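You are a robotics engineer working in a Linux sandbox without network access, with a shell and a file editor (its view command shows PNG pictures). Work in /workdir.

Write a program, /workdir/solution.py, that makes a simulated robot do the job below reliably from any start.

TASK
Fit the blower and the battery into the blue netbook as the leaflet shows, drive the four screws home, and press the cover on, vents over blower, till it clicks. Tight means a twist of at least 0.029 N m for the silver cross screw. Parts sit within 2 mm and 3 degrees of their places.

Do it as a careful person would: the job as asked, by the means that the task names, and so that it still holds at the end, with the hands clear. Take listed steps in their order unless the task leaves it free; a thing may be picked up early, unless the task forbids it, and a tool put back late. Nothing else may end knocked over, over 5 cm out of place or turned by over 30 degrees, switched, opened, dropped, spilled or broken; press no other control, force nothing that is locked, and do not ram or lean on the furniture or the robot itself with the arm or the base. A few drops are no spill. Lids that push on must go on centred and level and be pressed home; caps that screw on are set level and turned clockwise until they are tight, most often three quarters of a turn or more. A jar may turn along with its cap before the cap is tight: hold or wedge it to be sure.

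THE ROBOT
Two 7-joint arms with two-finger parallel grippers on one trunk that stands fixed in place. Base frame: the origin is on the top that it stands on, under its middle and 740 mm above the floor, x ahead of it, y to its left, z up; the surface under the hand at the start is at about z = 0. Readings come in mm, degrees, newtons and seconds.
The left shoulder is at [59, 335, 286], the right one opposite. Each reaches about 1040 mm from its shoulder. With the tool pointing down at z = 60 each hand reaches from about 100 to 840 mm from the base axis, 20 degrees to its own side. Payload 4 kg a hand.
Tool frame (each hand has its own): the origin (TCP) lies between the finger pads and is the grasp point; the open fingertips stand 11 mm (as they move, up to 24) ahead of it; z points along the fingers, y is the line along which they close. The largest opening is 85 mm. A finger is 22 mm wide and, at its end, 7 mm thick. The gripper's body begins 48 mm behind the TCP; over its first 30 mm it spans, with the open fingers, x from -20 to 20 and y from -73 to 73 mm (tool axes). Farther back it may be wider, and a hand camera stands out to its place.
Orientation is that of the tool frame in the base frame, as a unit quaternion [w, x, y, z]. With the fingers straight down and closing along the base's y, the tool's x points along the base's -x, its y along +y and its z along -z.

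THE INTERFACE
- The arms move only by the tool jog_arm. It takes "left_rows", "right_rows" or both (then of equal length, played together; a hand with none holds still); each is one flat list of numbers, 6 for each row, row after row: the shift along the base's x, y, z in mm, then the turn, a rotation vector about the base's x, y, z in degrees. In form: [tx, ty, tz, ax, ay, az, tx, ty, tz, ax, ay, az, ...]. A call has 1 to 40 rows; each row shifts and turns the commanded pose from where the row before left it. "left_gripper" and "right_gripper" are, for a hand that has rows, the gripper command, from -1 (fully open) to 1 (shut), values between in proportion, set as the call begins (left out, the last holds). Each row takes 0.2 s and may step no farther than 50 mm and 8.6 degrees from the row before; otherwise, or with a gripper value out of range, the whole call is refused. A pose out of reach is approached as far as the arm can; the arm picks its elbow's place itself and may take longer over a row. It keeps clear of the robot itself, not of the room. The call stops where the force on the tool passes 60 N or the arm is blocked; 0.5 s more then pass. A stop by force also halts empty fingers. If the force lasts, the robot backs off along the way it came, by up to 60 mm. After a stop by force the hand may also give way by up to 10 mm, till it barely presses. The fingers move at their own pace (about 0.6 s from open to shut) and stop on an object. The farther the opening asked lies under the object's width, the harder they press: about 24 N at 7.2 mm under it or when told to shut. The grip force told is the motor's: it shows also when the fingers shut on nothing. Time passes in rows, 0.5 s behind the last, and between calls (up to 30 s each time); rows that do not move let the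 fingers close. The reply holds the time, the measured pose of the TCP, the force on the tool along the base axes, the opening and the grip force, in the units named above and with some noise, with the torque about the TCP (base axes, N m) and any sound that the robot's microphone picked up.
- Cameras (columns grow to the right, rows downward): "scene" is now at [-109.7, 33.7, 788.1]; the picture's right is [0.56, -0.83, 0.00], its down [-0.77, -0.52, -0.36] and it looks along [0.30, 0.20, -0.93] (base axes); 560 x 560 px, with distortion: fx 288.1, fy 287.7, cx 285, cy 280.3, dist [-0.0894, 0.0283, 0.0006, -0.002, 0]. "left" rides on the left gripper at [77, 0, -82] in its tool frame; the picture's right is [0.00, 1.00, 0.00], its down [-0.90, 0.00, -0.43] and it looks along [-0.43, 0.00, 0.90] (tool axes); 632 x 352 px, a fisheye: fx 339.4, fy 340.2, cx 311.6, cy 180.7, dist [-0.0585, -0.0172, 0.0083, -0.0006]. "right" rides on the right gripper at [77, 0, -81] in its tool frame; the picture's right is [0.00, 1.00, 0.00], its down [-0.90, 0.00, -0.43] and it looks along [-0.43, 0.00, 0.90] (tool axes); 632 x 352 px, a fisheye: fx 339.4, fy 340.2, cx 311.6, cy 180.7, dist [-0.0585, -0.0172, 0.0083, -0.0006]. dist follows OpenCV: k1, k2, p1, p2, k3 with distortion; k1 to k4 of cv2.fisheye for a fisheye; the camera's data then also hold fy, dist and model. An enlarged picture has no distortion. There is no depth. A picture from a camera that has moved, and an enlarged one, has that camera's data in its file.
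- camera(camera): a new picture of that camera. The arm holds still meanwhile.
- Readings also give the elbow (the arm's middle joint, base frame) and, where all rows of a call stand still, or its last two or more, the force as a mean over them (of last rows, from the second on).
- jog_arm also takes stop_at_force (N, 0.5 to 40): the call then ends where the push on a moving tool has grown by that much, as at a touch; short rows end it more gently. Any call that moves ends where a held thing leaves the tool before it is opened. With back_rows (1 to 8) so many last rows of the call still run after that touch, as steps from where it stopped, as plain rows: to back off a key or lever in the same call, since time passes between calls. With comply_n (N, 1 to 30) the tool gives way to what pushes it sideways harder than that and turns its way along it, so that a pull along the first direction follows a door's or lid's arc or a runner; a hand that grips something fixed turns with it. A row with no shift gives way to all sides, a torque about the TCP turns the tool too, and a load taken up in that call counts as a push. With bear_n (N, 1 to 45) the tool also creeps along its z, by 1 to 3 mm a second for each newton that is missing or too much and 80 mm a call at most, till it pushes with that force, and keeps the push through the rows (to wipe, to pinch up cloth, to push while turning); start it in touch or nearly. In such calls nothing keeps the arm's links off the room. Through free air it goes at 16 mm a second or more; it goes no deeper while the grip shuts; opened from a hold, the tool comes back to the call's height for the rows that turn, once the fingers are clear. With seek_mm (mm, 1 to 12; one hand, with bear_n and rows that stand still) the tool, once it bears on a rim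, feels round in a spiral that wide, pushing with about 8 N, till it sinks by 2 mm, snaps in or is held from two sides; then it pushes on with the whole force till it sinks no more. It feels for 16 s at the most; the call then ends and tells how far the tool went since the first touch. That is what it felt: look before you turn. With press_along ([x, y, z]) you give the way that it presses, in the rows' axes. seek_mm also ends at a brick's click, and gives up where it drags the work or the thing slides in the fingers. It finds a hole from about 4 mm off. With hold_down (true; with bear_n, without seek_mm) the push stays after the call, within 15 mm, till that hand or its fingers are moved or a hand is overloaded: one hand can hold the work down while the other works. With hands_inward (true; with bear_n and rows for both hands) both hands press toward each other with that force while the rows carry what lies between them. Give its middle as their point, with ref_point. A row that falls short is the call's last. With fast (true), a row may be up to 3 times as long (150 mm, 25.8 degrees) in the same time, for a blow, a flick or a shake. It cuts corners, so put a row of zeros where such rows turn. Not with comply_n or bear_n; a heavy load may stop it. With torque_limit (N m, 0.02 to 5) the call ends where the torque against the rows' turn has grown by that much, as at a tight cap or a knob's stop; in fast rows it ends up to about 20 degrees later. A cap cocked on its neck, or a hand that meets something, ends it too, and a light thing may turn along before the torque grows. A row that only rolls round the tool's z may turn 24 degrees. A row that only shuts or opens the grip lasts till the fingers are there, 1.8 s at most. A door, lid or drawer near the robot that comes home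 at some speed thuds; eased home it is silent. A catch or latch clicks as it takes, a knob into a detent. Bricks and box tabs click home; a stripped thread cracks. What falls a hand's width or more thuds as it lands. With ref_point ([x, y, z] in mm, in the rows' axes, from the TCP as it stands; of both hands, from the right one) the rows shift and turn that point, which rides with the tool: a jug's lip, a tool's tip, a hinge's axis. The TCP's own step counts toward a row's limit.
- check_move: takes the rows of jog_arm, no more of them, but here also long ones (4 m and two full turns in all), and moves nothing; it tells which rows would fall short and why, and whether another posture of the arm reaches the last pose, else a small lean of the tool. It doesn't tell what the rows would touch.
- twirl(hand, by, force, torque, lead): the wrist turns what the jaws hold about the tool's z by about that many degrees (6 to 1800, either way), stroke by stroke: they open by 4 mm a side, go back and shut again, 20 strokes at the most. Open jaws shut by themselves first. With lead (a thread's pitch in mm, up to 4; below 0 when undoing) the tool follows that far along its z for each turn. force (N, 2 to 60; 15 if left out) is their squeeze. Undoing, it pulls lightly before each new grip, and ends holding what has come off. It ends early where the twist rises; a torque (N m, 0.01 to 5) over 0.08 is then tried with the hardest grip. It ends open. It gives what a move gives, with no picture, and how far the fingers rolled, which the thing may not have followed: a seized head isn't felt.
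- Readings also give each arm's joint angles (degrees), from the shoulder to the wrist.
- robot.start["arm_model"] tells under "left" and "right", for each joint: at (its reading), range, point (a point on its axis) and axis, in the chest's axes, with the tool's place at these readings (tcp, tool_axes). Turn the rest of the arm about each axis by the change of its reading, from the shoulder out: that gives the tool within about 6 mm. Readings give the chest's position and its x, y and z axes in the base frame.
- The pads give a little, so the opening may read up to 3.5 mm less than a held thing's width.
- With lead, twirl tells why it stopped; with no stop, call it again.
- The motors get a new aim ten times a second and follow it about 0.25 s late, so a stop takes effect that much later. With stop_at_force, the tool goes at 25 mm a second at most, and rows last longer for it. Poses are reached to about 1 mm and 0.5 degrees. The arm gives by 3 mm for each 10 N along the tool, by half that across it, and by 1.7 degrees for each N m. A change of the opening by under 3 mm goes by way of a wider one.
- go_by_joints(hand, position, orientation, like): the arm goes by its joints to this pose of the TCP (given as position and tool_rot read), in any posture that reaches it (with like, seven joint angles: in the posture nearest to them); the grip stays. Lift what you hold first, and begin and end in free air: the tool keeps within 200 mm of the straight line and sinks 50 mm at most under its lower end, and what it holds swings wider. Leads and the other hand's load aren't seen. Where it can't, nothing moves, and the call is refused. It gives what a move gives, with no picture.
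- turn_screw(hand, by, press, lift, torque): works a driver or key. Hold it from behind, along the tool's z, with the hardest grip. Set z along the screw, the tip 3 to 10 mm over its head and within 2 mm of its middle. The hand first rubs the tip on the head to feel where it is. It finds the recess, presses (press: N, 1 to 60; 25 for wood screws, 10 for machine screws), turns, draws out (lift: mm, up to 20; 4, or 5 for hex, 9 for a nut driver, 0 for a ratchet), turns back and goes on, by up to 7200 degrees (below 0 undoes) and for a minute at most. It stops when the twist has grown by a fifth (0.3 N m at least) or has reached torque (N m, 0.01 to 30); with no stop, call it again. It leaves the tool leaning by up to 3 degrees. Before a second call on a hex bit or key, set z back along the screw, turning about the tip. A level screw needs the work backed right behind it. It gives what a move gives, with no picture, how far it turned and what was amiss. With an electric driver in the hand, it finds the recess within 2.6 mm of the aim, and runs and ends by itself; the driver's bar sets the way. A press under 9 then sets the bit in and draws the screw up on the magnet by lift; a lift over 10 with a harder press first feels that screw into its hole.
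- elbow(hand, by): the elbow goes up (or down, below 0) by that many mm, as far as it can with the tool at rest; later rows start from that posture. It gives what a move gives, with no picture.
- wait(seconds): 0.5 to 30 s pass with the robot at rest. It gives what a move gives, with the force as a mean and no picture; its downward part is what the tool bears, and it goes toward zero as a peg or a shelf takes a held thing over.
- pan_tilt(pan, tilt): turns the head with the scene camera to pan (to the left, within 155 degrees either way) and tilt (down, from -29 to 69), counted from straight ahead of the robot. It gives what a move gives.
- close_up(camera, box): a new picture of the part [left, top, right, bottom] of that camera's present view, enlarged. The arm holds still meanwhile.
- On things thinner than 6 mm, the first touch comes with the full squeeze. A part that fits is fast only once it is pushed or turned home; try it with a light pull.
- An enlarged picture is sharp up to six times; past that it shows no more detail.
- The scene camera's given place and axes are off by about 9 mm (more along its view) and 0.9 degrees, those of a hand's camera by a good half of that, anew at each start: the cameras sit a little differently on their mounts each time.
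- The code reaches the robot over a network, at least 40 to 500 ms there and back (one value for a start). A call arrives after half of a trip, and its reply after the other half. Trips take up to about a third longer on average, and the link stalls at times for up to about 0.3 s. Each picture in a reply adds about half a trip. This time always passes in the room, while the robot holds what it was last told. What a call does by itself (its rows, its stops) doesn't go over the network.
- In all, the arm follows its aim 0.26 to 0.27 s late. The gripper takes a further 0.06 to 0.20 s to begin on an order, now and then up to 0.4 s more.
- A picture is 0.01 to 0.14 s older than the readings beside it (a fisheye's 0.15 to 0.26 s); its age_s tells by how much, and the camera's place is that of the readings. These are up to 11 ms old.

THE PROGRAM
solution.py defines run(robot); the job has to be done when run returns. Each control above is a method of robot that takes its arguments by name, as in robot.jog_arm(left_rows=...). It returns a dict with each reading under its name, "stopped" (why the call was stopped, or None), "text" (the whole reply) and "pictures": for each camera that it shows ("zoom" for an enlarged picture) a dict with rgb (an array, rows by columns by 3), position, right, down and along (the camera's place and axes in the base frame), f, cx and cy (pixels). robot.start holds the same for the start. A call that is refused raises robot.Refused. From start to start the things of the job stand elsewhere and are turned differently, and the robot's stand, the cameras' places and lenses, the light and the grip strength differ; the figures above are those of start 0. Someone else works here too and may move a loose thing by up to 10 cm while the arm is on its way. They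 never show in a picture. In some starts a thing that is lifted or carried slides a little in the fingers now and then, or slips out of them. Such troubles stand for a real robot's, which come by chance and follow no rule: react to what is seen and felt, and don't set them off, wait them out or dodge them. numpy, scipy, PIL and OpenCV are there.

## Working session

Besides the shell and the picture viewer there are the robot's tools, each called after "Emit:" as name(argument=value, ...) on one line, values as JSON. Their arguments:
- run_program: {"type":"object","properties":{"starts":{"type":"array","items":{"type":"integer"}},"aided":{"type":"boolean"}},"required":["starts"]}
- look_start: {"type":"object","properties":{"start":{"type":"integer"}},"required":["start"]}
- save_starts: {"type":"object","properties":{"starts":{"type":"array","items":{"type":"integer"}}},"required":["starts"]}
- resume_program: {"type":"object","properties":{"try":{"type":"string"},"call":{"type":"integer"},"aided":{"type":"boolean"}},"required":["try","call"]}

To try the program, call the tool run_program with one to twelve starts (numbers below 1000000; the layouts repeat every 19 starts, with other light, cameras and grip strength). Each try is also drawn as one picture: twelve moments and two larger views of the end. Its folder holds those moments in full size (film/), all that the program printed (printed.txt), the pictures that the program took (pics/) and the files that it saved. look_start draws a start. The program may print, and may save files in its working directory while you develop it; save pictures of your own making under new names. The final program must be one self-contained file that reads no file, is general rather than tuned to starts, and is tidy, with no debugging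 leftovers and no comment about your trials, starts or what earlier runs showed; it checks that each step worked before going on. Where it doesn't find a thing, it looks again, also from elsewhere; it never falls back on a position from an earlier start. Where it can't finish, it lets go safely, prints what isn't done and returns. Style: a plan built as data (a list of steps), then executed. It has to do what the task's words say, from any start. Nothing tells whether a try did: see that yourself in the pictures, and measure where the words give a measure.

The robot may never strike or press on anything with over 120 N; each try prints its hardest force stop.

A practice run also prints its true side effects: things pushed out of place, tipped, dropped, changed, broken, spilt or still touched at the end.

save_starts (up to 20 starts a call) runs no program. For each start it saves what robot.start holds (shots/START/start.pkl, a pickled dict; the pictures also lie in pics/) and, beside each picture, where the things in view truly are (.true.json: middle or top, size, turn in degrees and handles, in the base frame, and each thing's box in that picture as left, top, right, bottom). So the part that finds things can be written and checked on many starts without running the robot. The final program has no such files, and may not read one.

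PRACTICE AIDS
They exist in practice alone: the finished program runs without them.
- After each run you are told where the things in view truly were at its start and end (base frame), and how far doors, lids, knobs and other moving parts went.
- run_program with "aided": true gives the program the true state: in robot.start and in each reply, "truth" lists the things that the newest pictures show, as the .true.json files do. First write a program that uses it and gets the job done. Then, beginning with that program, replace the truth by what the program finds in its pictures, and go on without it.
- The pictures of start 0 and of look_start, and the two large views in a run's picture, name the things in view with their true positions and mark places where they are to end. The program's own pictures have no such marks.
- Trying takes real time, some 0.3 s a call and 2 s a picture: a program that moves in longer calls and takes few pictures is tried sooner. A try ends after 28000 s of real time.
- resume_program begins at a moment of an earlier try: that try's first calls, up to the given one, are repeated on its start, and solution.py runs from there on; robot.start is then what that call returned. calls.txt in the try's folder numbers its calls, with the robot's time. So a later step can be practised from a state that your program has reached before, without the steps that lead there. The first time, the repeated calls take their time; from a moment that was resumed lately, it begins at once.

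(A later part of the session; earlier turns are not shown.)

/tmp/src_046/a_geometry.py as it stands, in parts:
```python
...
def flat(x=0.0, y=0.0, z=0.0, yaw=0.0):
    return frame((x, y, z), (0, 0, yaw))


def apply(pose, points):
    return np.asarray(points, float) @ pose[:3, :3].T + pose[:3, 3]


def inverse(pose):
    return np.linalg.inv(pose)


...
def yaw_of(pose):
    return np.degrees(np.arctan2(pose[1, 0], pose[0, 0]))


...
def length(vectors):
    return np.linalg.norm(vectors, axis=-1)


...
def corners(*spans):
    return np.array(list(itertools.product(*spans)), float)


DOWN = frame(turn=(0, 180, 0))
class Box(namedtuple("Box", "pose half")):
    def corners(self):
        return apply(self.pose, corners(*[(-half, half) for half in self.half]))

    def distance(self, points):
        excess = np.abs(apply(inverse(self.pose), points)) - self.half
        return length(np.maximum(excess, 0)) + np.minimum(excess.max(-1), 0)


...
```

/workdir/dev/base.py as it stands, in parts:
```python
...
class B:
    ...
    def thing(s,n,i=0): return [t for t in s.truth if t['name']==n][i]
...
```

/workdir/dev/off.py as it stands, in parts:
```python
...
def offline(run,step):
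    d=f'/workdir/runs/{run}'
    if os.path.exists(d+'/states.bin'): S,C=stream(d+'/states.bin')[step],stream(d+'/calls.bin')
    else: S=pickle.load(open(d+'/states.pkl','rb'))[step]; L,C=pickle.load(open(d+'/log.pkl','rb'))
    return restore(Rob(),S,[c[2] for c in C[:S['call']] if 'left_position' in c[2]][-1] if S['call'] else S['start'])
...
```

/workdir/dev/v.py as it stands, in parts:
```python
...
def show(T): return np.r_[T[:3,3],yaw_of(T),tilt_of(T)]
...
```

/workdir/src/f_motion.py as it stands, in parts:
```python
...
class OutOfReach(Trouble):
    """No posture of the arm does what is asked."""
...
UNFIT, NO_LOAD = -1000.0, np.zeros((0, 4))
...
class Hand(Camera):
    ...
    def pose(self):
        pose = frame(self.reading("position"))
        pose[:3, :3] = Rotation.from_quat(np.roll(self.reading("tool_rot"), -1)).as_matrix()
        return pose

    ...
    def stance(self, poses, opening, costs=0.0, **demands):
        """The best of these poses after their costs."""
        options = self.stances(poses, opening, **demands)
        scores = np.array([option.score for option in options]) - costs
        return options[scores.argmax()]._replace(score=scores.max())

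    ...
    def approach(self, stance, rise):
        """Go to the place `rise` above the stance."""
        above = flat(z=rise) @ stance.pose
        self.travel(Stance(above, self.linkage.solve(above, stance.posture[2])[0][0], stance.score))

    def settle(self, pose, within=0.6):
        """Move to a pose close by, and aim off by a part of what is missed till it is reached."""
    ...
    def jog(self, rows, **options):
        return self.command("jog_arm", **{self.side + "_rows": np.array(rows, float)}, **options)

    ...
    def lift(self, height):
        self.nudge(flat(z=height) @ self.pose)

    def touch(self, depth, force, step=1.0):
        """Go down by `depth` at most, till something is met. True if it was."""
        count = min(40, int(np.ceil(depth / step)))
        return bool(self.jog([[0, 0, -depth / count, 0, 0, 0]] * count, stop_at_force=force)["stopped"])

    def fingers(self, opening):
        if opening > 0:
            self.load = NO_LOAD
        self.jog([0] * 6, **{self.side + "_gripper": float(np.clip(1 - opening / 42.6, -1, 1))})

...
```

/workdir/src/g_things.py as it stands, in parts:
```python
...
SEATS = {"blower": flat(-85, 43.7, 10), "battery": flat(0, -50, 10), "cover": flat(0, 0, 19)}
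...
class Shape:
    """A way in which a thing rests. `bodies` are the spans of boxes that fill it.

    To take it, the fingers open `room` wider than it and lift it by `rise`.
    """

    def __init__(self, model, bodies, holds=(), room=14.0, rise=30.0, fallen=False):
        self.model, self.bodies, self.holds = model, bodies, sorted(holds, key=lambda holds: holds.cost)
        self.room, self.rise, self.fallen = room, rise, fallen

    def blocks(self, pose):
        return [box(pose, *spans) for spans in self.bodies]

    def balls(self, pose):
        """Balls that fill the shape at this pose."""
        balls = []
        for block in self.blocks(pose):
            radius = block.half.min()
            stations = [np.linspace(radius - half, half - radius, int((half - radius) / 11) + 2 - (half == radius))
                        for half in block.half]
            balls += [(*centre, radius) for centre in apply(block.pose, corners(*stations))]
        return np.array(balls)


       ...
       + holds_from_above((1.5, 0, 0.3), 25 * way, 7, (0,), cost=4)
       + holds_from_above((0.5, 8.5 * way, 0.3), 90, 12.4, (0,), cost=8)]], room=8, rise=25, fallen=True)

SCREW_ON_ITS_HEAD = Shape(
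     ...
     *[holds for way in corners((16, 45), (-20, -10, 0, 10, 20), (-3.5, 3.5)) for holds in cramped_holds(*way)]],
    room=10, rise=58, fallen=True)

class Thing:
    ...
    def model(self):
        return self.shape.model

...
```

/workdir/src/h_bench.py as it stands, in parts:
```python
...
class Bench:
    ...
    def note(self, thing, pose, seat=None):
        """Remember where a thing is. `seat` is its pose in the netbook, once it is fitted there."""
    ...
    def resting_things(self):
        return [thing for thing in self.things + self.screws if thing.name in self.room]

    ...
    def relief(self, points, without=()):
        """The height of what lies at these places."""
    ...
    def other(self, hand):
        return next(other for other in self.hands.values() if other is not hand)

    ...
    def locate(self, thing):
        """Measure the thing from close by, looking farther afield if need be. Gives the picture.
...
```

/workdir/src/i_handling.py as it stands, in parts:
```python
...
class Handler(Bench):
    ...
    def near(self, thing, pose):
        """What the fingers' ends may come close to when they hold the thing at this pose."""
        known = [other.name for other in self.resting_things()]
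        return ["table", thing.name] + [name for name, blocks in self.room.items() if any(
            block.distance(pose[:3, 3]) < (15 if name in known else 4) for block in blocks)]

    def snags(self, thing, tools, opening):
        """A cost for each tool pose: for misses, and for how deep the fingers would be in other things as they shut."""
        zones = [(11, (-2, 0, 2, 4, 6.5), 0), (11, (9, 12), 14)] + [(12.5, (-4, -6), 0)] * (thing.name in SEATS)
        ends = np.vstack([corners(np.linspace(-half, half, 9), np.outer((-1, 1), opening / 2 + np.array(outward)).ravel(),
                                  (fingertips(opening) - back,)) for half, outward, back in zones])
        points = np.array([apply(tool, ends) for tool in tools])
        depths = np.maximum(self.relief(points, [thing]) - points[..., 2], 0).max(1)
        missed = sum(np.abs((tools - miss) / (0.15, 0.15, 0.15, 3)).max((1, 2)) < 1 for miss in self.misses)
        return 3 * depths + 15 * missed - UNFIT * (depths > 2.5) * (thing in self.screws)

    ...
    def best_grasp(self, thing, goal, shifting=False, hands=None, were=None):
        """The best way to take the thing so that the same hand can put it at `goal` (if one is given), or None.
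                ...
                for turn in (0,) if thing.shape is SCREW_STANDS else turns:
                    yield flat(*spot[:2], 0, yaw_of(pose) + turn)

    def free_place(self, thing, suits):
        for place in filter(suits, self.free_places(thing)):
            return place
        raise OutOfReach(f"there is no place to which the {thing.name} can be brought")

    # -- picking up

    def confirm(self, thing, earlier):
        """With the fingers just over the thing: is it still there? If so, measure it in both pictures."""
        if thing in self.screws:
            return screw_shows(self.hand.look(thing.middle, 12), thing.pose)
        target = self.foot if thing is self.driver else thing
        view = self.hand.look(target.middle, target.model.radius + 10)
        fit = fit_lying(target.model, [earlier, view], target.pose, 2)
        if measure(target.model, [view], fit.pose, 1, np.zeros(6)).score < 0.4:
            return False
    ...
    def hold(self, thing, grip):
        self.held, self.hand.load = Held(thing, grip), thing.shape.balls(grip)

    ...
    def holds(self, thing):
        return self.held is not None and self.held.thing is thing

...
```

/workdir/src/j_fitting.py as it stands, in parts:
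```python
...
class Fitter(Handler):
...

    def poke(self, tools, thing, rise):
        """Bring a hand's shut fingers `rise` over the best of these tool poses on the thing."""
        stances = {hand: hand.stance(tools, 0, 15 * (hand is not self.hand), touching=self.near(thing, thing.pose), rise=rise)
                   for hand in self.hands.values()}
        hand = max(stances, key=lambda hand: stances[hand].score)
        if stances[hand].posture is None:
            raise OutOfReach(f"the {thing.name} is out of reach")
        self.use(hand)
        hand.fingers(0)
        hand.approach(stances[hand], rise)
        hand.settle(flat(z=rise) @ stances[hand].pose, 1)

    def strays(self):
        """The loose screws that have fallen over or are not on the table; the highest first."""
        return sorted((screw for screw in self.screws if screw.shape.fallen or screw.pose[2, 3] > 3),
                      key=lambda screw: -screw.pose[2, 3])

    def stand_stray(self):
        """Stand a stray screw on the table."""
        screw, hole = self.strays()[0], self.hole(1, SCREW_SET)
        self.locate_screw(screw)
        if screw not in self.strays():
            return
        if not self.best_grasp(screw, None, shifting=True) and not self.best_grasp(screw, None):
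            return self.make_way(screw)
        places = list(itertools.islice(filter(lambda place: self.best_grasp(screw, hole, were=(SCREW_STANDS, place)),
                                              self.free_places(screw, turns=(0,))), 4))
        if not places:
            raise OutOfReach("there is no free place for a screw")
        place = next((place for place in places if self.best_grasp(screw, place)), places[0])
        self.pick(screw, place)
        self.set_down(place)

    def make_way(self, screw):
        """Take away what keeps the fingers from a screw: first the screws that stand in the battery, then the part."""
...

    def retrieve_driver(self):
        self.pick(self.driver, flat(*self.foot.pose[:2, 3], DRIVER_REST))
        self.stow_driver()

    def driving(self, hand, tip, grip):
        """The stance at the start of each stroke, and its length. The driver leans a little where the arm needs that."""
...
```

```bash
cd /workdir; grep "STEP" runs/048_start131/trace.txt | cut -c1-200 | head -24; grep "STEP" runs/048_start139/trace.txt | cut -c1-200 | head -24; sed -n 1,139p src/b_models.py; cat src/a_geometry.py
```

```text
[0 p0 t0] STEP 0 look at the table | screws [] {}
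[58 p26 t83] STEP 1 bring the netbook within reach | screws [('ST', 122.6, -10.7, 0.0), ('ST', 145.2, -78.8, 0.0), ('ST', 282.5, -130.5, 0.0), ('ST', 122.8, 215.0, 0.0)] {}
[58 p26 t83] STEP 2 fit the blower | screws [('ST', 122.6, -10.7, 0.0), ('ST', 145.2, -78.8, 0.0), ('ST', 282.5, -130.5, 0.0), ('ST', 122.8, 215.0, 0.0)] {}
[91 p30 t168] STEP 3 fit the battery | screws [('ST', 122.6, -10.7, 0.0), ('ST', 145.2, -78.8, 0.0), ('ST', 282.5, -130.5, 0.0), ('ST', 122.8, 215.0, 0.0)] {}
[130 p38 t255] STEP 4 stand a screw in hole 1 | screws [('ST', 122.6, -10.7, 0.0), ('ST', 145.2, -78.8, 0.0), ('ST', 282.5, -130.5, 0.0), ('ST', 122.8, 215.0, 0.0)] {}
[145 p40 t286] STEP 5 raise the hand clear and empty it | screws [('ST', 122.6, -10.7, 0.0), ('ST', 145.2, -78.8, 0.0), ('ST', 282.5, -130.5, 0.0), ('ST', 123.0, 215.3, 0.0)] {}
[147 p40 t289] STEP 6 look for a missing screw | screws [('ST', 122.6, -10.7, 0.0), ('ST', 145.2, -78.8, 0.0), ('ST', 282.5, -130.5, 0.0)] {}
[151 p41 t296] STEP 7 stand stray screws on the table | screws [('ST', 122.6, -10.7, 0.0), ('ST', 145.2, -78.8, 0.0), ('ST', 282.5, -130.5, 0.0), ('LI', 238.5, 362.7, 10.0)] {}
[177 p45 t341] STEP 8 stand stray screws on the table | screws [('ST', 122.6, -10.7, 0.0), ('ST', 145.2, -78.8, 0.0), ('ST', 282.5, -130.5, 0.0), ('LI', 238.3, 362.7, 10.0)] {}
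[182 p46 t348] STEP 9 look for a missing screw | screws [('ST', 122.6, -10.7, 0.0), ('ST', 145.2, -78.8, 0.0), ('ST', 282.5, -130.5, 0.0)] {}
[214 p58 t407] STEP 10 fit the battery | screws [('ST', 122.6, -10.7, 0.0), ('ST', 145.2, -78.8, 0.0), ('ST', 282.5, -130.5, 0.0)] {}
[230 p60 t438] STEP 11 raise the hand clear and empty it | screws [('ST', 122.6, -10.7, 0.0), ('ST', 145.2, -78.8, 0.0), ('ST', 282.5, -130.5, 0.0)] {}
[232 p60 t440] STEP 12 fit the battery | screws [('ST', 122.6, -10.7, 0.0), ('ST', 145.2, -78.8, 0.0), ('ST', 282.5, -130.5, 0.0)] {}
[258 p64 t480] STEP 13 stand a screw in hole 1 | screws [('ST', 122.6, -10.7, 0.0), ('ST', 145.2, -78.8, 0.0), ('ST', 282.5, -130.5, 0.0)] {}
[308 p71 t558] STEP 14 raise the hand clear and empty it | screws [('ST', 145.2, -78.8, 0.0), ('ST', 282.5, -130.5, 0.0)] {}
[310 p71 t561] STEP 15 look for a missing screw | screws [('ST', 145.2, -78.8, 0.0), ('ST', 282.5, -130.5, 0.0)] {}
[343 p84 t620] STEP 16 stand stray screws on the table | screws [('ST', 145.2, -78.8, 0.0), ('ST', 282.5, -130.5, 0.0), ('ST', 214.6, 364.5, 10.0)] {}
[375 p89 t669] STEP 17 stand a screw in hole 1 | screws [('ST', 145.2, -78.8, 0.0), ('ST', 282.5, -130.5, 0.0), ('ST', 280.7, 440.0, 0.0)] {}
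[406 p94 t709] STEP 18 stand a screw in hole 2 | screws [('ST', 145.2, -78.8, 0.0), ('ST', 282.5, -130.5, 0.0)] {0: 27.0}
[443 p99 t764] STEP 19 stand a screw in hole 3 | screws [('ST', 282.5, -130.5, 0.0)] {0: 27.0, 1: 27.0}
[483 p104 t824] STEP 20 find the screws | screws [] {0: 27.0, 1: 27.0, 2: 27.0}
[483 p104 t824] STEP 21 look for a missing screw | screws [] {0: 27.0, 1: 27.0, 2: 27.0}
[538 p136 t894] STEP 22 stand a screw in hole 4 | screws [('ST', 332.0, -396.5, 0.0)] {0: 27.0, 1: 27.0, 2: 27.0}
[549 p139 t914] STEP 23 raise the hand clear and empty it | screws [] {0: 27.0, 1: 27.0, 2: 27.0}
[0 p0 t0] STEP 0 look at the table | screws [] {}
[57 p26 t90] STEP 1 bring the netbook within reach | screws [('ST', 72.5, 105.7, 0.0), ('ST', 64.1, -88.4, 0.0), ('ST', 89.6, -115.6, 0.0), ('ST', 64.2, 218.2, 0.0)] {}
[70 p28 t145] STEP 2 fit the blower | screws [('ST', 72.5, 105.7, 0.0), ('ST', 64.1, -88.4, 0.0), ('ST', 89.6, -115.6, 0.0), ('ST', 64.2, 218.2, 0.0)] {}
[138 p41 t291] STEP 3 fit the battery | screws [('ST', 72.5, 105.7, 0.0), ('ST', 64.1, -88.4, 0.0), ('ST', 89.6, -115.6, 0.0), ('ST', 64.2, 218.2, 0.0)] {}
[175 p45 t366] STEP 4 stand a screw in hole 1 | screws [('ST', 72.5, 105.7, 0.0), ('ST', 64.1, -88.4, 0.0), ('ST', 89.6, -115.6, 0.0), ('ST', 64.2, 218.2, 0.0)] {}
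[193 p47 t406] STEP 5 raise the hand clear and empty it | screws [('ST', 72.5, 105.7, 0.0), ('ST', 64.1, -88.4, 0.0), ('ST', 89.6, -115.6, 0.0), ('ST', 64.5, 218.4, 0.0)] {}
[195 p47 t419] STEP 6 look for a missing screw | screws [('ST', 72.5, 105.7, 0.0), ('ST', 64.1, -88.4, 0.0), ('ST', 89.6, -115.6, 0.0)] {}
[200 p48 t430] STEP 7 stand stray screws on the table | screws [('ST', 72.5, 105.7, 0.0), ('ST', 64.1, -88.4, 0.0), ('ST', 89.6, -115.6, 0.0), ('LI', 111.1, 217.4, 0.0)] {}
[263 p53 t567] STEP 8 stand a screw in hole 1 | screws [('ST', 72.5, 105.7, 0.0), ('ST', 64.1, -88.4, 0.0), ('ST', 89.6, -115.6, 0.0), ('ST', 80.4, 59.9, 0.0)] {}
[298 p58 t634] STEP 9 stand a screw in hole 2 | screws [('ST', 64.1, -88.4, 0.0), ('ST', 89.6, -115.6, 0.0), ('ST', 80.4, 59.9, 0.0)] {0: 27.0}
[330 p63 t689] STEP 10 stand a screw in hole 3 | screws [('ST', 64.1, -88.4, 0.0), ('ST', 89.6, -115.6, 0.0)] {0: 27.0, 1: 27.0}
[353 p66 t728] STEP 11 raise the hand clear and empty it | screws [('ST', 63.4, -88.2, 0.0), ('ST', 89.6, -115.6, 0.0)] {0: 27.0, 1: 27.0}
[355 p66 t731] STEP 12 look for a missing screw | screws [('ST', 89.6, -115.6, 0.0)] {0: 27.0, 1: 27.0}
[358 p67 t734] STEP 13 stand stray screws on the table | screws [('ST', 89.6, -115.6, 0.0), ('LI', 239.8, 214.1, 10.0)] {0: 27.0, 1: 27.0}
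[378 p70 t768] STEP 14 raise the hand clear and empty it | screws [('ST', 89.6, -115.6, 0.0), ('LI', 239.8, 229.9, 10.0)] {0: 27.0, 1: 27.0}
[380 p70 t772] STEP 15 stand stray screws on the table | screws [('ST', 89.6, -115.6, 0.0), ('LI', 239.8, 229.9, 10.0)] {0: 27.0, 1: 27.0}
[459 p81 t902] STEP 16 raise the hand clear and empty it | screws [('ST', 89.6, -115.6, 0.0), ('LI', 239.7, 229.6, 10.0)] {0: 27.0}
[461 p81 t904] STEP 17 look for a missing screw | screws [('ST', 89.6, -115.6, 0.0), ('LI', 239.7, 229.6, 10.0)] {0: 27.0}
[492 p93 t954] STEP 18 stand stray screws on the table | screws [('ST', 89.6, -115.6, 0.0), ('LI', 239.7, 229.6, 10.0), ('LI', 179.6, 317.2, 18.6)] {0: 27.0}
[508 p97 t984] STEP 19 raise the hand clear and empty it | screws [('ST', 89.6, -115.6, 0.0), ('LI', 239.7, 229.6, 10.0)] {0: 27.0}
[510 p97 t987] STEP 20 look for a missing screw | screws [('ST', 89.6, -115.6, 0.0), ('LI', 239.7, 229.6, 10.0)] {0: 27.0}
[530 p104 t1020] STEP 21 stand stray screws on the table | screws [('ST', 89.6, -115.6, 0.0), ('LI', 239.7, 229.6, 10.0), ('LI', 209.8, 236.9, 19.2)] {0: 27.0}
[539 p107 t1033] STEP 22 raise the hand clear and empty it | screws [('ST', 89.6, -115.6, 0.0), ('LI', 239.7, 229.6, 10.0)] {0: 27.0}
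[541 p107 t1037] STEP 23 look for a missing screw | screws [('ST', 89.6, -115.6, 0.0), ('LI', 239.7, 229.6, 10.0)] {0: 27.0}

# ---------------------------------------------------------------- what the things look like

def disc(u, v, radius, start=0, end=360):
    angles = np.radians(np.arange(start, end + 1e-6, 15))
    return np.stack([u + radius * np.cos(angles), v + radius * np.sin(angles)], 1)


def rect(u0, u1, v0, v1, radius=0):
    centres = ((u1 - radius, v1 - radius), (u0 + radius, v1 - radius),
               (u0 + radius, v0 + radius), (u1 - radius, v0 + radius))
    return np.vstack([disc(u, v, radius, 90 * i, 90 * i + 90) for i, (u, v) in enumerate(centres)])


def around(u, v, half):
    return rect(u - half, u + half, v - half, v + half)


# How a part stands out from what lies round it, as weights on red, green and blue.
LIGHTER, BLUER, GREENER = np.array([[.58, .58, .58], [-.75, -.2, .95], [-.5, 1, -.5]])
DARKER, WARMER, ANYHOW = -LIGHTER, -BLUER, np.zeros(3)
MAT, BLUE, BLACK = (95, 120, 100), (40, 75, 130), (45, 45, 47)
DARK, GREY, SILVER, WHITE = (70, 70, 72), (125, 125, 130), (155, 155, 162), (205, 205, 205)
COPPER, BRASS, GREEN = (160, 95, 55), (170, 135, 50), (35, 145, 55)

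# A part is an outline at the height `top`; a solid one reaches down to `bottom`.
Part = namedtuple("Part", "outline top colour contrast bottom", defaults=(None, None))


class Model:
    """A thing as painted parts (to find it) and as points on their edges (to measure it)."""

    def __init__(self, parts, level, spacing, round_=False):
        self.parts, self.level, self.round = parts, level, round_
        outlines = np.vstack([part.outline for part in parts])
        self.radius = length(outlines).max()
        self.grain = self.radius / 400
        self.rasters = [self.raster(part.outline) for part in parts]
        rows = []
        for index, part in enumerate(parts):
            if part.contrast is None:
                continue
            ring = np.vstack([part.outline, part.outline[:1]])
            run = np.r_[0, np.cumsum(length(np.diff(ring, axis=0)))]
            count = max(6, int(run[-1] / spacing))
            stations = (np.arange(count) + 0.5) * run[-1] / count
            before, points, after = (np.stack([np.interp(stations + ds, run, ring[:, i]) for i in (0, 1)], 1)
                                     for ds in (-0.4, 0, 0.4))
            for point, (du, dv), straight in zip(points, unit(after - before), length(after - before) > 0.78):
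                if straight:
                    bottom = part.top if part.bottom is None else part.bottom
                    rows.append([*point, part.top, dv, -du, 0, bottom, index, *part.contrast])
        rows = np.array(rows)
        self.points, self.normals, self.bottoms = rows[:, :3], rows[:, 3:6], rows[:, 6]
        self.owners, self.contrasts = rows[:, 7].astype(int), rows[:, 8:]

    def raster(self, outline):
        image = np.zeros((803, 803), np.uint8)
        return cv2.fillPoly(image, [np.round(outline / self.grain + 401).astype(np.int32)], 1) > 0

    def within(self, raster, points):
        column, row = np.moveaxis(np.clip(np.round(points[..., :2] / self.grain + 401), 0, 802).astype(int), -1, 0)
        return raster[row, column]

    def edges(self, eye):
        """The edge points as seen from `eye` (in the thing's axes), and which of them show."""
        points = self.points.copy()
        facing = np.sum(self.normals * (eye - points), 1) > 0
        points[facing, 2] = self.bottoms[facing]
        rays = eye - points
        shown = np.full(len(points), eye[2] > points[:, 2].max())
        outside = points + 0.5 * self.normals
        for index, (part, raster) in enumerate(zip(self.parts, self.rasters)):
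            if part.bottom is None:
                continue
            for height in np.linspace(part.bottom, part.top, 3):
                rise = np.maximum(height - points[:, 2], 0)
                crossing = outside + rays * (rise / np.maximum(rays[:, 2], 1))[:, None]
                shown &= ~(self.within(raster, crossing) & (self.owners < index) & (part.top > points[:, 2] + 0.05))
        return points, shown

    def heights(self, points):
        """How high the thing is over these points, which are in its own axes."""
        heights = np.full(points.shape[:-1], -np.inf)
        for part, raster in zip(self.parts, self.rasters):
            heights[self.within(raster, points)] = part.top
        return heights

    def painted(self, yaw, scale):
        """The thing from above, `scale` mm a pixel, and the pixels that belong to it or its edge."""
        half, fine = int(self.radius / scale) + 4, 3
        size = (2 * half + 1) * fine
        image, mask = np.full((size, size, 3), MAT, np.uint8), np.zeros((size, size), np.uint8)
        for part in self.parts:
            outline = part.outline @ flat(yaw=yaw)[:2, :2].T * fine / scale + (size - 1) / 2
            cv2.fillPoly(image, [np.round(outline).astype(np.int32)], part.colour)
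            cv2.fillPoly(mask, [np.round(outline).astype(np.int32)], 1)
        image = cv2.resize(image, (2 * half + 1,) * 2, interpolation=cv2.INTER_AREA)
        return image, cv2.dilate(mask[1::fine, 1::fine], np.ones((5, 5), np.uint8))


HOLES = ((-107, -60), (-60, -17), (60, -17), (107, -60))
TABS = [(u, v + 50) for u, v in HOLES]

NETBOOK = Model([
    Part(rect(-139.9, 139.9, -94.9, 94.9, 6), 24, BLUE, BLUER, 4.5),
    Part(rect(-137.8, 137.8, -92.8, 92.8, 4), 23.6, BLACK, WARMER),
    Part(rect(-137, 137, -92, 92), 10, BLACK),
    Part(rect(-133, 133, -89, 89), 10, GREY),
    Part(rect(-40, 133, 4, 88), 12.6, BLUE, BLUER),
    Part(rect(-110, -58, 75, 90), 20, COPPER),
    Part(rect(12, 44, 36, 68), 14.8, SILVER, LIGHTER),
    Part(np.array([(-58, 77), (-36, 77), (-20, 71), (-8, 57), (7, 48), (39, 48),
                   (39, 56), (9, 56), (-3, 63), (-15, 77), (-34, 85), (-58, 85)]), 18, COPPER),
    *[Part(rect(u - 9.5, u + 9.5, v - 1.5, v + 1.5), 15, DARK) for u in (-86.5, 86.5) for v in (-22, -78)],
    *[Part(rect(u - 1.5, u + 1.5, -44, -28), 15, DARK) for u in (-102, 102)],
    Part(rect(66, 88, 30, 74), 15, MAT),
    Part(rect(68.9, 85.1, 35.9, 62.1), 15.6, WHITE, LIGHTER),
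    Part(rect(19.9, 40.1, 4.9, 11.1), 15.6, WHITE, LIGHTER),
    *[Part(rect(119.9, 135.1, v - 7.1, v + 7.1), 18.1, WHITE, LIGHTER) for v in (18, 42, 66)],
    *[Part(rect(u - 9, u + 9, -88, -29), 18, BLACK) for u in (-125, 125)],
    *[Part(disc(u, v, 4.2), 16.4, BRASS, WARMER) for u, v in HOLES],
], level=16, spacing=5)

BLOWER = Model([
    Part(rect(24, 35.7, -4.1, 6.1), 4.9, BLACK, DARKER, 4.3),
    Part(rect(-35.7, -16, -24.1, -13.9), 4.9, BLACK, DARKER, 4.3),
    Part(disc(30, 1, 2), 4.9, MAT),
    Part(disc(-30, -19, 2), 4.9, MAT),
    Part(np.vstack([disc(0, -3, 24.45, 180, 360), [[24.45, 27.8], [-24.45, 27.8]]]), 8.2, SILVER, ANYHOW, 0.9),
    Part(disc(0, -3, 17.45), 8.3, DARK, DARKER),
    Part(disc(0, -3, 6.8), 9, WHITE, LIGHTER),
], level=8, spacing=2)

BATTERY = Model([
    *[Part(around(u, v, 7), 8, BLACK, DARKER, 7.2) for u, v in TABS],
    *[Part(disc(u, v, 2.25), 7.8, MAT, LIGHTER) for u, v in TABS],
    Part(rect(20.5, 39.5, 26, 34), 7, WHITE),
    Part(rect(-99.8, 99.8, -25.85, 25.85), 9, BLACK, DARKER, -0.5),
"""Fits a blower and a battery into a netbook, drives the battery's four screws home and presses the cover on.

Things are found by matching painted models to enlarged pictures, and measured by fitting the models' edges.
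One arm works at a time, along routes that keep clear of everything seen. Each seat is felt for, and each
result is checked in a picture, by the twist or by the click. The plan is the list of steps at the end.

Lengths are in mm, angles in degrees and forces in N. A pose is a 4 x 4 matrix, in the base frame unless said
otherwise. A thing's own axes are called u and v where they are level; u runs along its length.
"""

import contextlib
import itertools
from collections import Counter, namedtuple
from functools import partial
from operator import contains

import cv2
import numpy as np
from scipy.optimize import least_squares
from scipy.spatial.transform import Rotation


class Trouble(Exception):
    """Something that a step cannot put right by itself."""


# ---------------------------------------------------------------- frames

def frame(shift=(0, 0, 0), turn=(0, 0, 0)):
    """A 4 x 4 pose from a shift and a rotation vector."""
    pose = np.eye(4)
    pose[:3, :3] = cv2.Rodrigues(np.radians(np.array(turn, float)))[0]
    pose[:3, 3] = shift
    return pose


def flat(x=0.0, y=0.0, z=0.0, yaw=0.0):
    return frame((x, y, z), (0, 0, yaw))


def apply(pose, points):
    return np.asarray(points, float) @ pose[:3, :3].T + pose[:3, 3]


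def inverse(pose):
    return np.linalg.inv(pose)


def swung(pose, pivot, angle):
    """The pose after a turn about the pivot's y axis."""
    return pivot @ frame(turn=(0, angle, 0)) @ inverse(pivot) @ pose


def turn_of(pose):
    return np.degrees(Rotation.from_matrix(pose[:3, :3]).as_rotvec())


def yaw_of(pose):
    return np.degrees(np.arctan2(pose[1, 0], pose[0, 0]))


def tilt_of(pose):
    return np.degrees(np.arccos(np.clip(pose[2, 2], -1, 1)))


def apart(a, b):
    """The level distance between two poses."""
    return np.hypot(*(a - b)[:2, 3])


def length(vectors):
    return np.linalg.norm(vectors, axis=-1)


def unit(vectors):
    return vectors / np.maximum(length(vectors), 1e-9)[..., None]


def corners(*spans):
    return np.array(list(itertools.product(*spans)), float)


DOWN = frame(turn=(0, 180, 0))


class Box(namedtuple("Box", "pose half")):
    def corners(self):
        return apply(self.pose, corners(*[(-half, half) for half in self.half]))

    def distance(self, points):
        excess = np.abs(apply(inverse(self.pose), points)) - self.half
        return length(np.maximum(excess, 0)) + np.minimum(excess.max(-1), 0)


def box(pose, *spans):
    spans = np.array(spans, float)
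    return Box(pose @ frame(spans.mean(1)), (spans[:, 1] - spans[:, 0]) / 2)
```

```bash
cd /workdir; cp -r src /tmp/src_048; sed -n 1,132p src/d_finding.py; sed -n 147,251p src/d_finding.py; cat build.sh; cat dev/r.py
```

```text
# ---------------------------------------------------------------- finding screws

Sighting = namedtuple("Sighting", "pose ring cross")
PITCH = 0.7


def fourfold(image, centre, scale):
    """How much of the pattern round this pixel, or round one close by, repeats with each quarter turn."""
    rings = np.multiply.outer(np.arange(1.2, 2.2, 0.15), np.exp(2j * np.pi * np.arange(48) / 48))
    rings = np.add.outer(corners(*[np.linspace(-0.6, 0.6, 7)] * 2) @ (1, 1j), rings).reshape(-1, 48) / scale
    samples = cv2.remap(image, np.float32(centre[0] + rings.real), np.float32(centre[1] + rings.imag), cv2.INTER_LINEAR)
    power = (np.abs(np.fft.rfft(samples.reshape(49, -1, 48)) / 48) ** 2).mean(1)
    return np.max(power[:, 4::4].sum(1) / (power[:, 2:].sum(1) + 0.012 ** 2))


def screw_heads(views, middle, radius, base, count=1):
    """Where a round head with a cross in it shows, for screws that stand at the height `base`."""
    scale = 0.1 if radius < 20 else 0.22
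    chart = Chart(views, middle[:2] - radius - 4, middle[:2] + radius + 4, base + SCREW.level, scale)
    if not chart.seen.any():
        return []
    image = cv2.GaussianBlur(shades(chart.rgb), (0, 0), max(0.7, 0.16 / scale)) * np.float32((1, 2, 4))
    slopes = (cv2.Sobel(image, -1, 1, 0) + 1j * cv2.Sobel(image, -1, 0, 1)) / (8 * scale)
    power = (np.abs(slopes) ** 2).sum(-1) + 0.05 ** 2
    weight, direction = power ** 0.25, (slopes ** 2).sum(-1) / power
    steps = np.arange(-int(4.5 / scale), int(4.5 / scale) + 1) * scale
    offsets = steps + 1j * steps[:, None]

    def gather(values, kernel):
        return cv2.filter2D(values.astype(np.float32), -1, kernel.astype(np.float32))

    rim, outward = np.exp(-((np.abs(offsets) - 3.1) / 0.5) ** 2), np.exp(2j * np.angle(offsets))
    ring = (gather(weight * direction.real, rim * outward.real)
            + gather(weight * direction.imag, rim * outward.imag)) / gather(weight, rim)
    ring *= cv2.erode(chart.seen.astype(np.uint8), np.ones((int(5 / scale),) * 2), borderValue=0)
    brass = gather(image[..., 1] < -1, np.abs(offsets) < 2.4) * scale ** 2 > 1.5
    return [Sighting(flat(*chart.place((column, row)), base), value,
                     0 if brass[row, column] else fourfold(image[..., 0], (column, row), scale))
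            for column, row, value in peaks(ring, 5 / scale, count, 0.45)]


def is_screw(head):
    return head.cross > 0.25 and (head.ring > 0.77 or head.cross > 0.75)


def screw_shows(view, pose):
    """Does a screw stand at this pose? From a slant it is its shank that stands out."""
    heads = screw_heads([view], pose[:3, 3], 4, pose[2, 3])
    shank, beside = (shades(view.sample(apply(pose, points)[None])[0][0]) for points in
                     (corners(range(-2, 3), range(-2, 3), (3,)), np.c_[disc(0, 0, 8), np.full(25, 3)]))
    return bool(heads and heads[0].ring > 0.6) or np.mean(length(shank - np.median(beside, 0)) > 0.2) > 0.2


def brightness(view, pose, points, rows):
    """The logarithm of the brightness at these points, which are in the axes of `pose`, as so many rows."""
    return np.log(view.sample(apply(pose, points).reshape(rows, -1, 3))[0].mean(-1) + 10)


def threads(view, middle, radius):
    """Poses at which stripes of the thread's pitch show along x, on a patch no wider than a shank."""
    scale, found = 0.15, []
    steps, along = np.arange(-radius - 4, radius + 4, scale), np.arange(-17, 18)[None] * scale
    grid, window = np.stack(np.broadcast_arrays(steps, steps[:, None], 0), -1), np.cos(along * np.pi / 5.6)
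    for yaw in range(0, 180, 15):
        colours, clear = view.sample(apply(flat(*middle, yaw), grid))
        fine = np.log(colours.mean(-1) + 10)
        fine -= cv2.GaussianBlur(fine, (17, 1), 0.4 / scale)
        waves = [sum(cv2.filter2D(fine, -1, window * wave(2 * np.pi * along / (PITCH * share))) ** 2 for wave in (np.sin, np.cos))
                 for share in (0.88, 0.96, 1.04)]
        purity = (np.max([cv2.blur(power, (1, 13)) for power in waves], 0) * 2 / along.size
                  / (cv2.blur(cv2.filter2D(fine ** 2, -1, window ** 2), (1, 13)) + 0.003))
        beside = np.roll(purity, int(4 / scale), 0) + np.roll(purity, -int(4 / scale), 0)
        found += [(value, flat(*middle, yaw) @ flat(steps[column], steps[row]))
                  for column, row, value in peaks((purity - beside / 2) * clear, 4 / scale, 5, 0.24)]
    best = []
    for _, pose in sorted(found, key=lambda entry: -entry[0]):
        if sum(apart(pose, other) < 4 for other in best) < 3:
            best.append(pose)
    return best[:20]


def lying_screws(view, middle, radius, base):
    """Where a thread shows with a screw's outline round it and a smooth head beside it, as level poses."""
    fits = []
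    for shank, way in itertools.product(threads(view, (*middle[:2], base + 4), radius), (0, 180)):
        fit = measure(LYING_SCREW, [view], shank @ flat(yaw=way) @ flat(2.3, 0, -4), 1.6, (1, 1, 0, 0, 0, 8))
        head = brightness(view, fit.pose, corners(np.linspace(1.8, 3.2, 8), np.linspace(-2.6, 2.6, 9), (5,)), 8)
        body = brightness(view, fit.pose, corners(np.linspace(-4.5, 0, 30), np.linspace(-1.3, 1.3, 9), (4,)), 30)
        if fit.score > 0.6 and head.std(0).mean() < 0.12 and head.mean() > body.mean() + 0.05:
            fits.append((fit.score - 2 * head.std(0).mean(), fit.pose))
    return [pose for _, pose in sorted(fits, key=lambda entry: -entry[0])]


def head_down_screw(view, head):
    """If this round thing is a bright screw that stands on its head, its flat tip over the middle: its pose."""
    base = head.pose[2, 3]
    pose = flat(*view.ground(view.pixels(apply(head.pose, (0, 0, SCREW.level))), base + 5)[:2], base)

    def rings(pose, height, *radii):
        return brightness(view, pose, np.vstack([np.c_[disc(0, 0, r), np.full(25, height)] for r in radii]), len(radii))

    def shine(pose):
        *tip, chamfer = rings(pose, SCREW.level, 0.4, 1.05, 1.65)
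        return np.min(tip) - np.ptp(tip) - np.percentile(chamfer, 70)

    rim, beside = rings(pose, 5, 2.9, 4.2)
    if head.ring < 0.7 or np.percentile(rim, 20) < np.median(beside) + 0.15:
        return None
    pose = max((pose @ flat(*shift) for shift in corners(*[np.linspace(-1.5, 1.5, 16)] * 2)), key=shine)
    return pose if shine(pose) > 0.05 else None


# ---------------------------------------------------------------- finding the screwdriver

def is_handle(rgb):
    return shades(rgb)[..., 2] > 0.6


def fallen_driver(views, low, high, base):
    """The best fit of a lying screwdriver to the patches of its handle's green within a rectangle, or None."""
    fits = []
    for own in by_camera(views):
        chart = Chart(own, np.subtract(low, 90), np.add(high, 90), base + LYING_DRIVER.level, 1)
        for outline in patches(chart, morph(morph(is_handle(chart.rgb), cv2.MORPH_OPEN, 1), cv2.MORPH_DILATE, 20), 3000, 15000):
            middle, (first, second), yaw = cv2.minAreaRect(outline)
            fits += [fit_lying(LYING_DRIVER, own, flat(*middle, base, yaw + 90 * (second > first) + way) @ flat(-ahead), 7,
                               (10, 10, 10, 0, 5, 10)) for way in (0, 180) for ahead in (8, 18, 28, 38)]
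    return max(filter(convincing, fits), key=lambda fit: fit.score, default=None)


# ---------------------------------------------------------------- the table and what stands on it

def table_pixels(chart):
    """Where the chart shows the bare green table."""
    tint = cv2.GaussianBlur(shades(chart.rgb), (0, 0), 0.8)
    greenish = chart.seen & (tint[..., 2] > 0.08) & (tint[..., 2] < 0.5)
    usual = np.median(tint[greenish], 0) if greenish.any() else np.zeros(3)
    return chart.seen & np.all(np.abs(tint - usual) < (0.9, 0.25, 0.45 * usual[2]), -1)


def balanced(views):
    """One camera's views, with their colours scaled so that the table looks as it does to the others."""
    views = list(filter(None, views))
    chart = Chart(views, (-80, -700), (600, 750), 0, 5)
    table = chart.rgb[table_pixels(chart)]
    for view in views if len(table) else ():
        view.rgb *= MAT / np.median(table, 0)
    return views


def morph(mask, operation, size):
    kernel = cv2.getStructuringElement(cv2.MORPH_ELLIPSE, (2 * int(size) + 1,) * 2)
    return cv2.morphologyEx(mask.astype(np.uint8), operation, kernel) > 0


def patches(chart, mask, least, most=np.inf):
    """The outlines, on the table, of the mask's patches whose area lies within these bounds."""
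    outlines, _ = cv2.findContours(mask.astype(np.uint8), cv2.RETR_EXTERNAL, cv2.CHAIN_APPROX_SIMPLE)
    return [chart.place(outline[:, 0]).astype(np.float32) for outline in outlines
            if least < cv2.contourArea(outline) * chart.scale ** 2 < most]


def specks(views, low, high, blocks):
    """The places of screw-sized things that lie by themselves on the table, outside these boxes."""
    chart = Chart(views, np.subtract(low, 15), np.add(high, 15), 9, 0.5)
    table = table_pixels(chart)
    other = morph(~table, cv2.MORPH_CLOSE, 2) & ~chart.shadow(blocks)
    found = []
    for outline in patches(chart, other, 9, 130):
        middle, radius = cv2.minEnclosingCircle(outline)
        inside = np.all(np.clip(middle, low, high) == middle)
        if inside and radius < 10 and chart.at(table, disc(*middle, radius + 2)).mean() > 0.7:
            found.append(np.array(middle))
    return found


def leaflet_box(chart, table, hull):
    """The leaning board whose foot is the hull's longest side that faces the robot."""
    left, right = max(zip(hull, np.roll(hull, -1, 0)), key=lambda side: (side[0] - side[1])[1] - 2.5 * np.ptp(side, 0)[0])
    along = unit(left - right)
    on_line = hull[np.abs((hull - right) @ (along[1], -along[0])) < 9] @ along - right @ along
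    ends = np.array([on_line.min(), on_line.max()])
    free = chart.at(table, right + np.outer(ends + (-14, 14), along))
    ends += max(0, 420 - np.ptp(ends)) * np.where(free, 0, (-1, 1))
    foot = flat(*right, 0, np.degrees(np.arctan2(-along[0], along[1])))
    return box(foot @ frame(turn=(0, 19, 0)), (0, 200), ends, (-100, 285))


class Terrain:
    """The cells of the table that are taken. Small patches count as low things, large ones as tall."""

    LOW, HIGH, SCALE = (-120, -1100), (900, 1200), 2

    def __init__(self, chart, taken):
        self.chart, self.tall = chart, morph(morph(taken, cv2.MORPH_OPEN, 27), cv2.MORPH_DILATE, 14)
        self.mark(taken)

    def mark(self, taken):
        self.taken = taken
        self.layers = [(self.SCALE * cv2.distanceTransform(np.uint8(~mask), cv2.DIST_L2, 5).clip(0, 999), height)
                       for mask, height in ((taken, 22), (morph(taken & self.tall, cv2.MORPH_DILATE, 6), 80))]

    def add(self, outline):
        self.mark(self.taken | self.chart.filled(outline))

    def carve(self, view):
        """Free the cells in which a picture shows the bare table."""
        bare = table_pixels(Chart([view], self.LOW, self.HIGH, 0, self.SCALE))
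        self.mark(morph(self.taken & ~bare, cv2.MORPH_OPEN, 2))

    def distance(self, points):
        return np.min([np.hypot(self.chart.at(gaps, points), np.maximum(np.asarray(points)[..., 2] - height, 0))
                       for gaps, height in self.layers], 0)


def surroundings(views, known):
    """The walls, the leaflets and whatever else stands on the table besides the `known` boxes."""
    chart = Chart(views, Terrain.LOW, Terrain.HIGH, 0, Terrain.SCALE)
    table = table_pixels(chart)
    top = np.vstack([patch for patch in patches(chart, morph(table, cv2.MORPH_OPEN, 6), 20000) if patch[:, 0].min() < 400])
    far, right, left = top[top[:, 1] > -200, 0].max(), top[:, 1].min(), top[:, 1].max()
    walls = [box(flat(), (far, 3000), (-3000, 3000), (0, 3000)), box(flat(), (-3000, 3000), (left, 3000), (0, 3000))]
    (_, r0), (c1, r1) = chart.cell([(0, right + 30), (far - 30, left - 30)]).astype(int)
    busy = np.zeros_like(table)
    busy[r0:r1, :c1] = (morph(chart.seen, cv2.MORPH_ERODE, 10) & ~table)[r0:r1, :c1]
    busy &= ~morph(chart.shadow(known), cv2.MORPH_DILATE, 4)
    tint = shades(chart.rgb) - np.median(shades(chart.rgb[table]), 0)
    paper = busy & (tint[..., 0] > 0) & (np.abs(tint[..., 1]) < 0.35)
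    leaflets = []
    for outline in patches(chart, morph(morph(paper, cv2.MORPH_CLOSE, 2), cv2.MORPH_OPEN, 1), 20000):
        hull = cv2.convexHull(outline)[:, 0]
        if hull[:, 0].min() > 200:
            leaflets.append(leaflet_box(chart, table, hull))
            busy &= ~morph(chart.filled(hull), cv2.MORPH_DILATE, 5)
    return {"walls": walls, "leaflets": leaflets, "clutter": [Terrain(chart, morph(busy, cv2.MORPH_OPEN, 2))]}
#!/bin/sh
cd /workdir; cat src/[a-y]_*.py "$@" > solution.py; python3 -m py_compile solution.py
RESUME=('046_start122',4); LIMIT=4
```

```bash
cd /workdir; sed -n 168,179p src/b_models.py; python3 - <<'E'
import re
p='/workdir/src/g_things.py'; s=open(p).read()
s=s.replace('''    To take it, the fingers open `room` wider than it and lift it by `rise`.
    """

    def __init__(self, model, bodies, holds=(), room=14.0, rise=30.0, fallen=False):
        self.model, self.bodies, self.holds = model, bodies, sorted(holds, key=lambda holds: holds.cost)
        self.room, self.rise, self.fallen = room, rise, fallen
''','''    To take it, the fingers open `room` wider than it and lift it by `rise`. To drag it, they press on its `crest`.
    """

    def __init__(self, model, bodies, holds=(), room=14.0, rise=30.0, fallen=False, crest=(0, 0, 12)):
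        self.model, self.bodies, self.holds = model, bodies, sorted(holds, key=lambda holds: holds.cost)
        self.room, self.rise, self.fallen, self.crest = room, rise, fallen, crest
''')
s=s.replace('''cost=8)]], room=8, rise=25, fallen=True)''','''cost=8)]],
    room=8, rise=25, fallen=True, crest=(3, 0, 7.3))''')
s=s.replace('''    room=10, rise=58, fallen=True)''','''    room=10, rise=58, fallen=True, crest=(25, 0, 21))''')
open(p,'w').write(s)

p='/workdir/src/i_handling.py'; s=open(p).read()
s=s.replace('''        zones = [(11, (-2, 0, 2, 4, 6.5), 0), (11, (9, 12), 14)] + [(12.5, (-4, -6), 0)] * (thing.name in SEATS)
''','''        zones = [(11, (-2, 0, 2, 4, 6.5), 0), *[(11, (0, 3.5, 7), back) for back in (2.5, 5, 9)], (11, (9, 12), 14)]
        zones += [(12.5, (-4, -6), 0)] * (thing.name in SEATS)
''')
s=s.replace('''    # -- picking up

''','''    # -- pushing and dragging

    def poke(self, tools, thing, rise, costs=0.0, way=(0, 0, 0)):
        """Bring a hand's shut fingers `rise` over the best of these tool poses on the thing, from which they can go `way`."""
        stances, touching = {}, self.near(thing, thing.pose) + self.near(thing, flat(*way) @ thing.pose)
        for hand in self.hands.values():
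            ends = [end.score for end in hand.stances(flat(*way) @ np.array(tools), 0, touching=touching, rise=rise)]
            stances[hand] = hand.stance(tools, 0, costs + 15 * (hand is not self.hand) + np.maximum(20 - np.array(ends), 0),
                                        touching=touching, rise=rise)
        hand = max(stances, key=lambda hand: stances[hand].score)
        if stances[hand].score < UNFIT / 2:
            raise OutOfReach(f"the {thing.name} is out of reach")
        self.use(hand)
        hand.fingers(0)
        hand.approach(stances[hand], rise)
        hand.settle(flat(z=rise) @ stances[hand].pose)

    def ways_out(self, thing):
        """Level shifts along which the thing could slide to where it has more room; the best first."""
        reach, middle, balls = 150 + int(thing.model.radius), thing.pose[:3, 3], thing.shape.balls(thing.pose)
        grid = corners(*[range(-reach, reach + 1)] * 2, (0,)) + middle
        level = np.abs(self.relief(grid, [thing]) + 0.5 - middle[2]) < 2.8
        for name in self.room.keys() - {"table", *[other.name for other in self.resting_things()]}:
            for block in self.room[name]:
                level &= block.distance(grid + (0, 0, 10)) > 0
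        room = cv2.distanceTransform(np.uint8(level).reshape(2 * reach + 1, -1), cv2.DIST_L2, 5)
        shifts = np.array([[apply(flat(yaw=yaw_of(self.netbook.pose) + yaw), (far, 0, 0)) for far in range(0, 140, 2)]
                           for yaw in np.arange(0, 360, 7.5)])
        cells = np.round(shifts[..., None, :] + balls[:, :3] - middle + reach).astype(int)
        gaps = (room[cells[..., 0], cells[..., 1]] - balls[:, 3]).min(-1)
        passable = np.minimum.accumulate(gaps, 1) > min(gaps[0, 0], 0) - 1.2
        gains = passable * (np.minimum(gaps, 18) - gaps[0, 0] - 0.02 * length(shifts))
        return [shifts[i, gains[i].argmax()] for i in np.argsort(-gains.max(1)) if gains[i].max() > 1]

    def drag(self, thing):
        """Draw the thing toward open ground, with the end or an edge of the shut fingers pressed on it. False if it can't be."""
        crest, options = apply(thing.pose, thing.shape.crest), corners(range(0, 360, 15), (0, 20, -20, 45, -45))
        for way in self.ways_out(thing)[:8]:
            way *= min(1, 4 * thing.model.radius / length(way))
            tools = np.array([hold(crest, np.degrees(np.arctan2(way[1], way[0])) + yaw, lean, 0, True) for yaw, lean in options])
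            snags = np.max([self.snags(thing, flat(*share * way) @ tools, 0) for share in np.linspace(0, 1, 12)], 0)
            costs = 10 * snags + (options[:, 1] != 0) * (8 + 8 * np.abs(np.cos(np.radians(options[:, 0])))) - UNFIT * (snags > 3)
            with contextlib.suppress(OutOfReach):
                self.poke(tools, thing, 15, costs, way)
                self.hand.touch(19, 2, step=0.6)
                count = min(40, int(length(way) / 1.5) + 1)
                self.hand.jog([np.r_[way / count, 0, 0, 0]] * count, bear_n=3, press_along=[0, 0, -1], stop_at_force=7)
                self.hand.lift(25)
                self.note(thing, flat(*0.7 * way) @ thing.pose)
                return True
        return False

    # -- picking up

''')
open(p,'w').write(s)

p='/workdir/src/j_fitting.py'; s=open(p).read()
a=s.index('    def poke('); b=s.index('    def strays(')
s=s[:a]+s[b:]
s=s.replace('''            return self.make_way(screw)
''','''            return self.drag(screw) or self.make_way(screw)
''')
s=s.replace('''    def retrieve_driver(self):
''','''    def retrieve_driver(self):
        self.locate(self.driver)
        if not self.best_grasp(self.driver, None, shifting=True) and self.drag(self.driver):
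            return
''')
open(p,'w').write(s)
E
cd dev; cat > t1.py <<'E'
from off import *
for run,st in (('048_start135',29),('048_start131',8),('048_start139',15)):
    f=offline(run,st)
    th=f.driver if f.driver.shape.fallen else f.strays()[0]
    t=time.time(); W=f.ways_out(th); print(run,show(inverse(f.netbook.pose)@th.pose),time.time()-t)
    print([ (w@f.netbook.pose[:3,:3]).round()[:2].tolist() for w in W[:8]])
    class Stop(Exception): pass
    def use(hand): raise Stop
    def poke(tools,thing,rise,costs,way,_p=f.poke):
        import sys
        try: _p(tools,thing,rise,costs,way)
        except Stop:
            L=sys.exc_info()[2].tb_next.tb_frame.f_locals
            print({h.side:(show(inverse(f.netbook.pose)@s.pose@inverse(DOWN)).round(1),round(s.score)) for h,s in L['stances'].items()},way@f.netbook.pose[:3,:3]); raise
    f.use=use; f.poke=poke
    t=time.time()
    try: print(f.drag(th))
    except Stop: pass
    print(time.time()-t)
E
python3 t1.py
```

```text
FOOT = Model([
    Part(disc(0, 0, 29.9), 5.2, BLACK, DARKER, 0.4),
    Part(disc(0, 0, 11), 39, BLACK, None, 5.2),
], level=4, spacing=3, round_=True)

SCREW = Model([Part(disc(0, 0, 3.05), 12, SILVER, ANYHOW)], level=12, spacing=0.5, round_=True)

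LYING_SCREW = Model([
    Part(np.vstack([disc(-4.6, 0.65, 1.3, 90, 180), disc(-4.6, -0.65, 1.3, 180, 270), [(0.9, -1.95), (0.9, -3.5)],
                    disc(4.2, -0.9, 2.6, 270, 360), disc(4.2, 0.9, 2.6, 0, 90), [(0.9, 3.5), (0.9, 1.95)]]),
         3.2, SILVER, ANYHOW),
], level=3.2, spacing=0.5)
048_start135 [ 53.86 120.59   0.   174.5    0.  ] 0.5189497470855713
[[-20.0, 3.0], [-3.0, 2.0], [1.0, 1.0], [1.0, 2.0], [0.0, 2.0], [1.0, 2.0], [-0.0, 2.0], [0.0, 2.0]]
{'right': (array([ 29. , 123. ,  45.4,  37.5,   0. ]), 26), 'left': (array([ 29. , 123. ,  45.4,  37.5,   0. ]), 10)} [-19.83   2.61   0.  ]
1.3654694557189941
048_start131 [-112.19  -45.72   10.    -43.1     0.  ] 0.2912449836730957
[[34.0, -4.0], [48.0, -13.0], [0.0, 42.0], [55.0, -23.0], [6.0, 44.0], [12.0, 44.0], [52.0, -30.0], [22.0, -17.0]]
{'right': (array([-110.2,  -48.3,   44. ,   67.5,   20. ]), 18), 'left': (array([-110.2,  -48.3,   44. , -112.5,   20. ]), 1)} [27.34 -3.6   0.  ]
1.0488922595977783
048_start139 [ 70.72 -12.64  10.   100.45   0.  ] 0.26975059509277344
[[38.0, -0.0], [40.0, -5.0], [7.0, 4.0], [28.0, 4.0], [4.0, 4.0], [5.0, 4.0], [7.0, 3.0], [12.0, 3.0]]
{'right': (array([ 70.2, -10.3,  44. ,  90. ,  20. ]), 21), 'left': (array([ 70.2, -10.3,  44. , -90. ,  20. ]), 3)} [27.57 -0.    0.  ]
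1.1294481754302979
```

```bash
cd /workdir; python3 - <<'E'
p='/workdir/src/i_handling.py'; s=open(p).read()
s=s.replace("np.minimum(gaps, 18) - gaps[0, 0]","np.minimum(gaps, 15 + thing.model.radius / 3) - gaps[0, 0]")
s=s.replace("> min(gaps[0, 0], 0) - 1.2","> np.clip(gaps[0, 0], -1.5, 0) - 1.2")
open(p,'w').write(s)
E
cd dev; sed -i "s/('048_start131',8)/('048_start131',7)/" t1.py; python3 t1.py
```

```text
048_start135 [ 53.86 120.59   0.   174.5    0.  ] 0.5036571025848389
[[-20.0, 3.0], [-3.0, 2.0], [1.0, 1.0], [1.0, 2.0], [0.0, 2.0], [1.0, 2.0], [-0.0, 2.0], [0.0, 2.0]]
{'right': (array([ 29. , 123. ,  45.4,  37.5,   0. ]), 26), 'left': (array([ 29. , 123. ,  45.4,  37.5,   0. ]), 10)} [-19.83   2.61   0.  ]
1.3474574089050293
048_start131 [-112.19  -45.46   10.    -68.41    0.  ] 0.2992825508117676
[[0.0, 40.0], [6.0, 44.0], [12.0, 44.0], [3.0, 2.0], [4.0, 1.0], [4.0, 2.0], [2.0, 3.0], [3.0, 3.0]]
{'right': (array([-111.7,  -48.3,   44. ,   -0. ,   20. ]), 21), 'left': (array([-110.6,  -48.5,   44. ,  -30. ,   20. ]), 0)} [ 0.   27.57  0.  ]
1.042325496673584
048_start139 [ 70.72 -12.64  10.   100.45   0.  ] 0.2706618309020996
[[38.0, -0.0], [40.0, -5.0], [7.0, 4.0], [28.0, 4.0], [4.0, 4.0], [5.0, 4.0], [7.0, 3.0], [12.0, 3.0]]
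{'right': (array([ 70.2, -10.3,  44. ,  90. ,  20. ]), 21), 'left': (array([ 70.2, -10.3,  44. , -90. ,  20. ]), 3)} [27.57 -0.    0.  ]
1.1173510551452637
```

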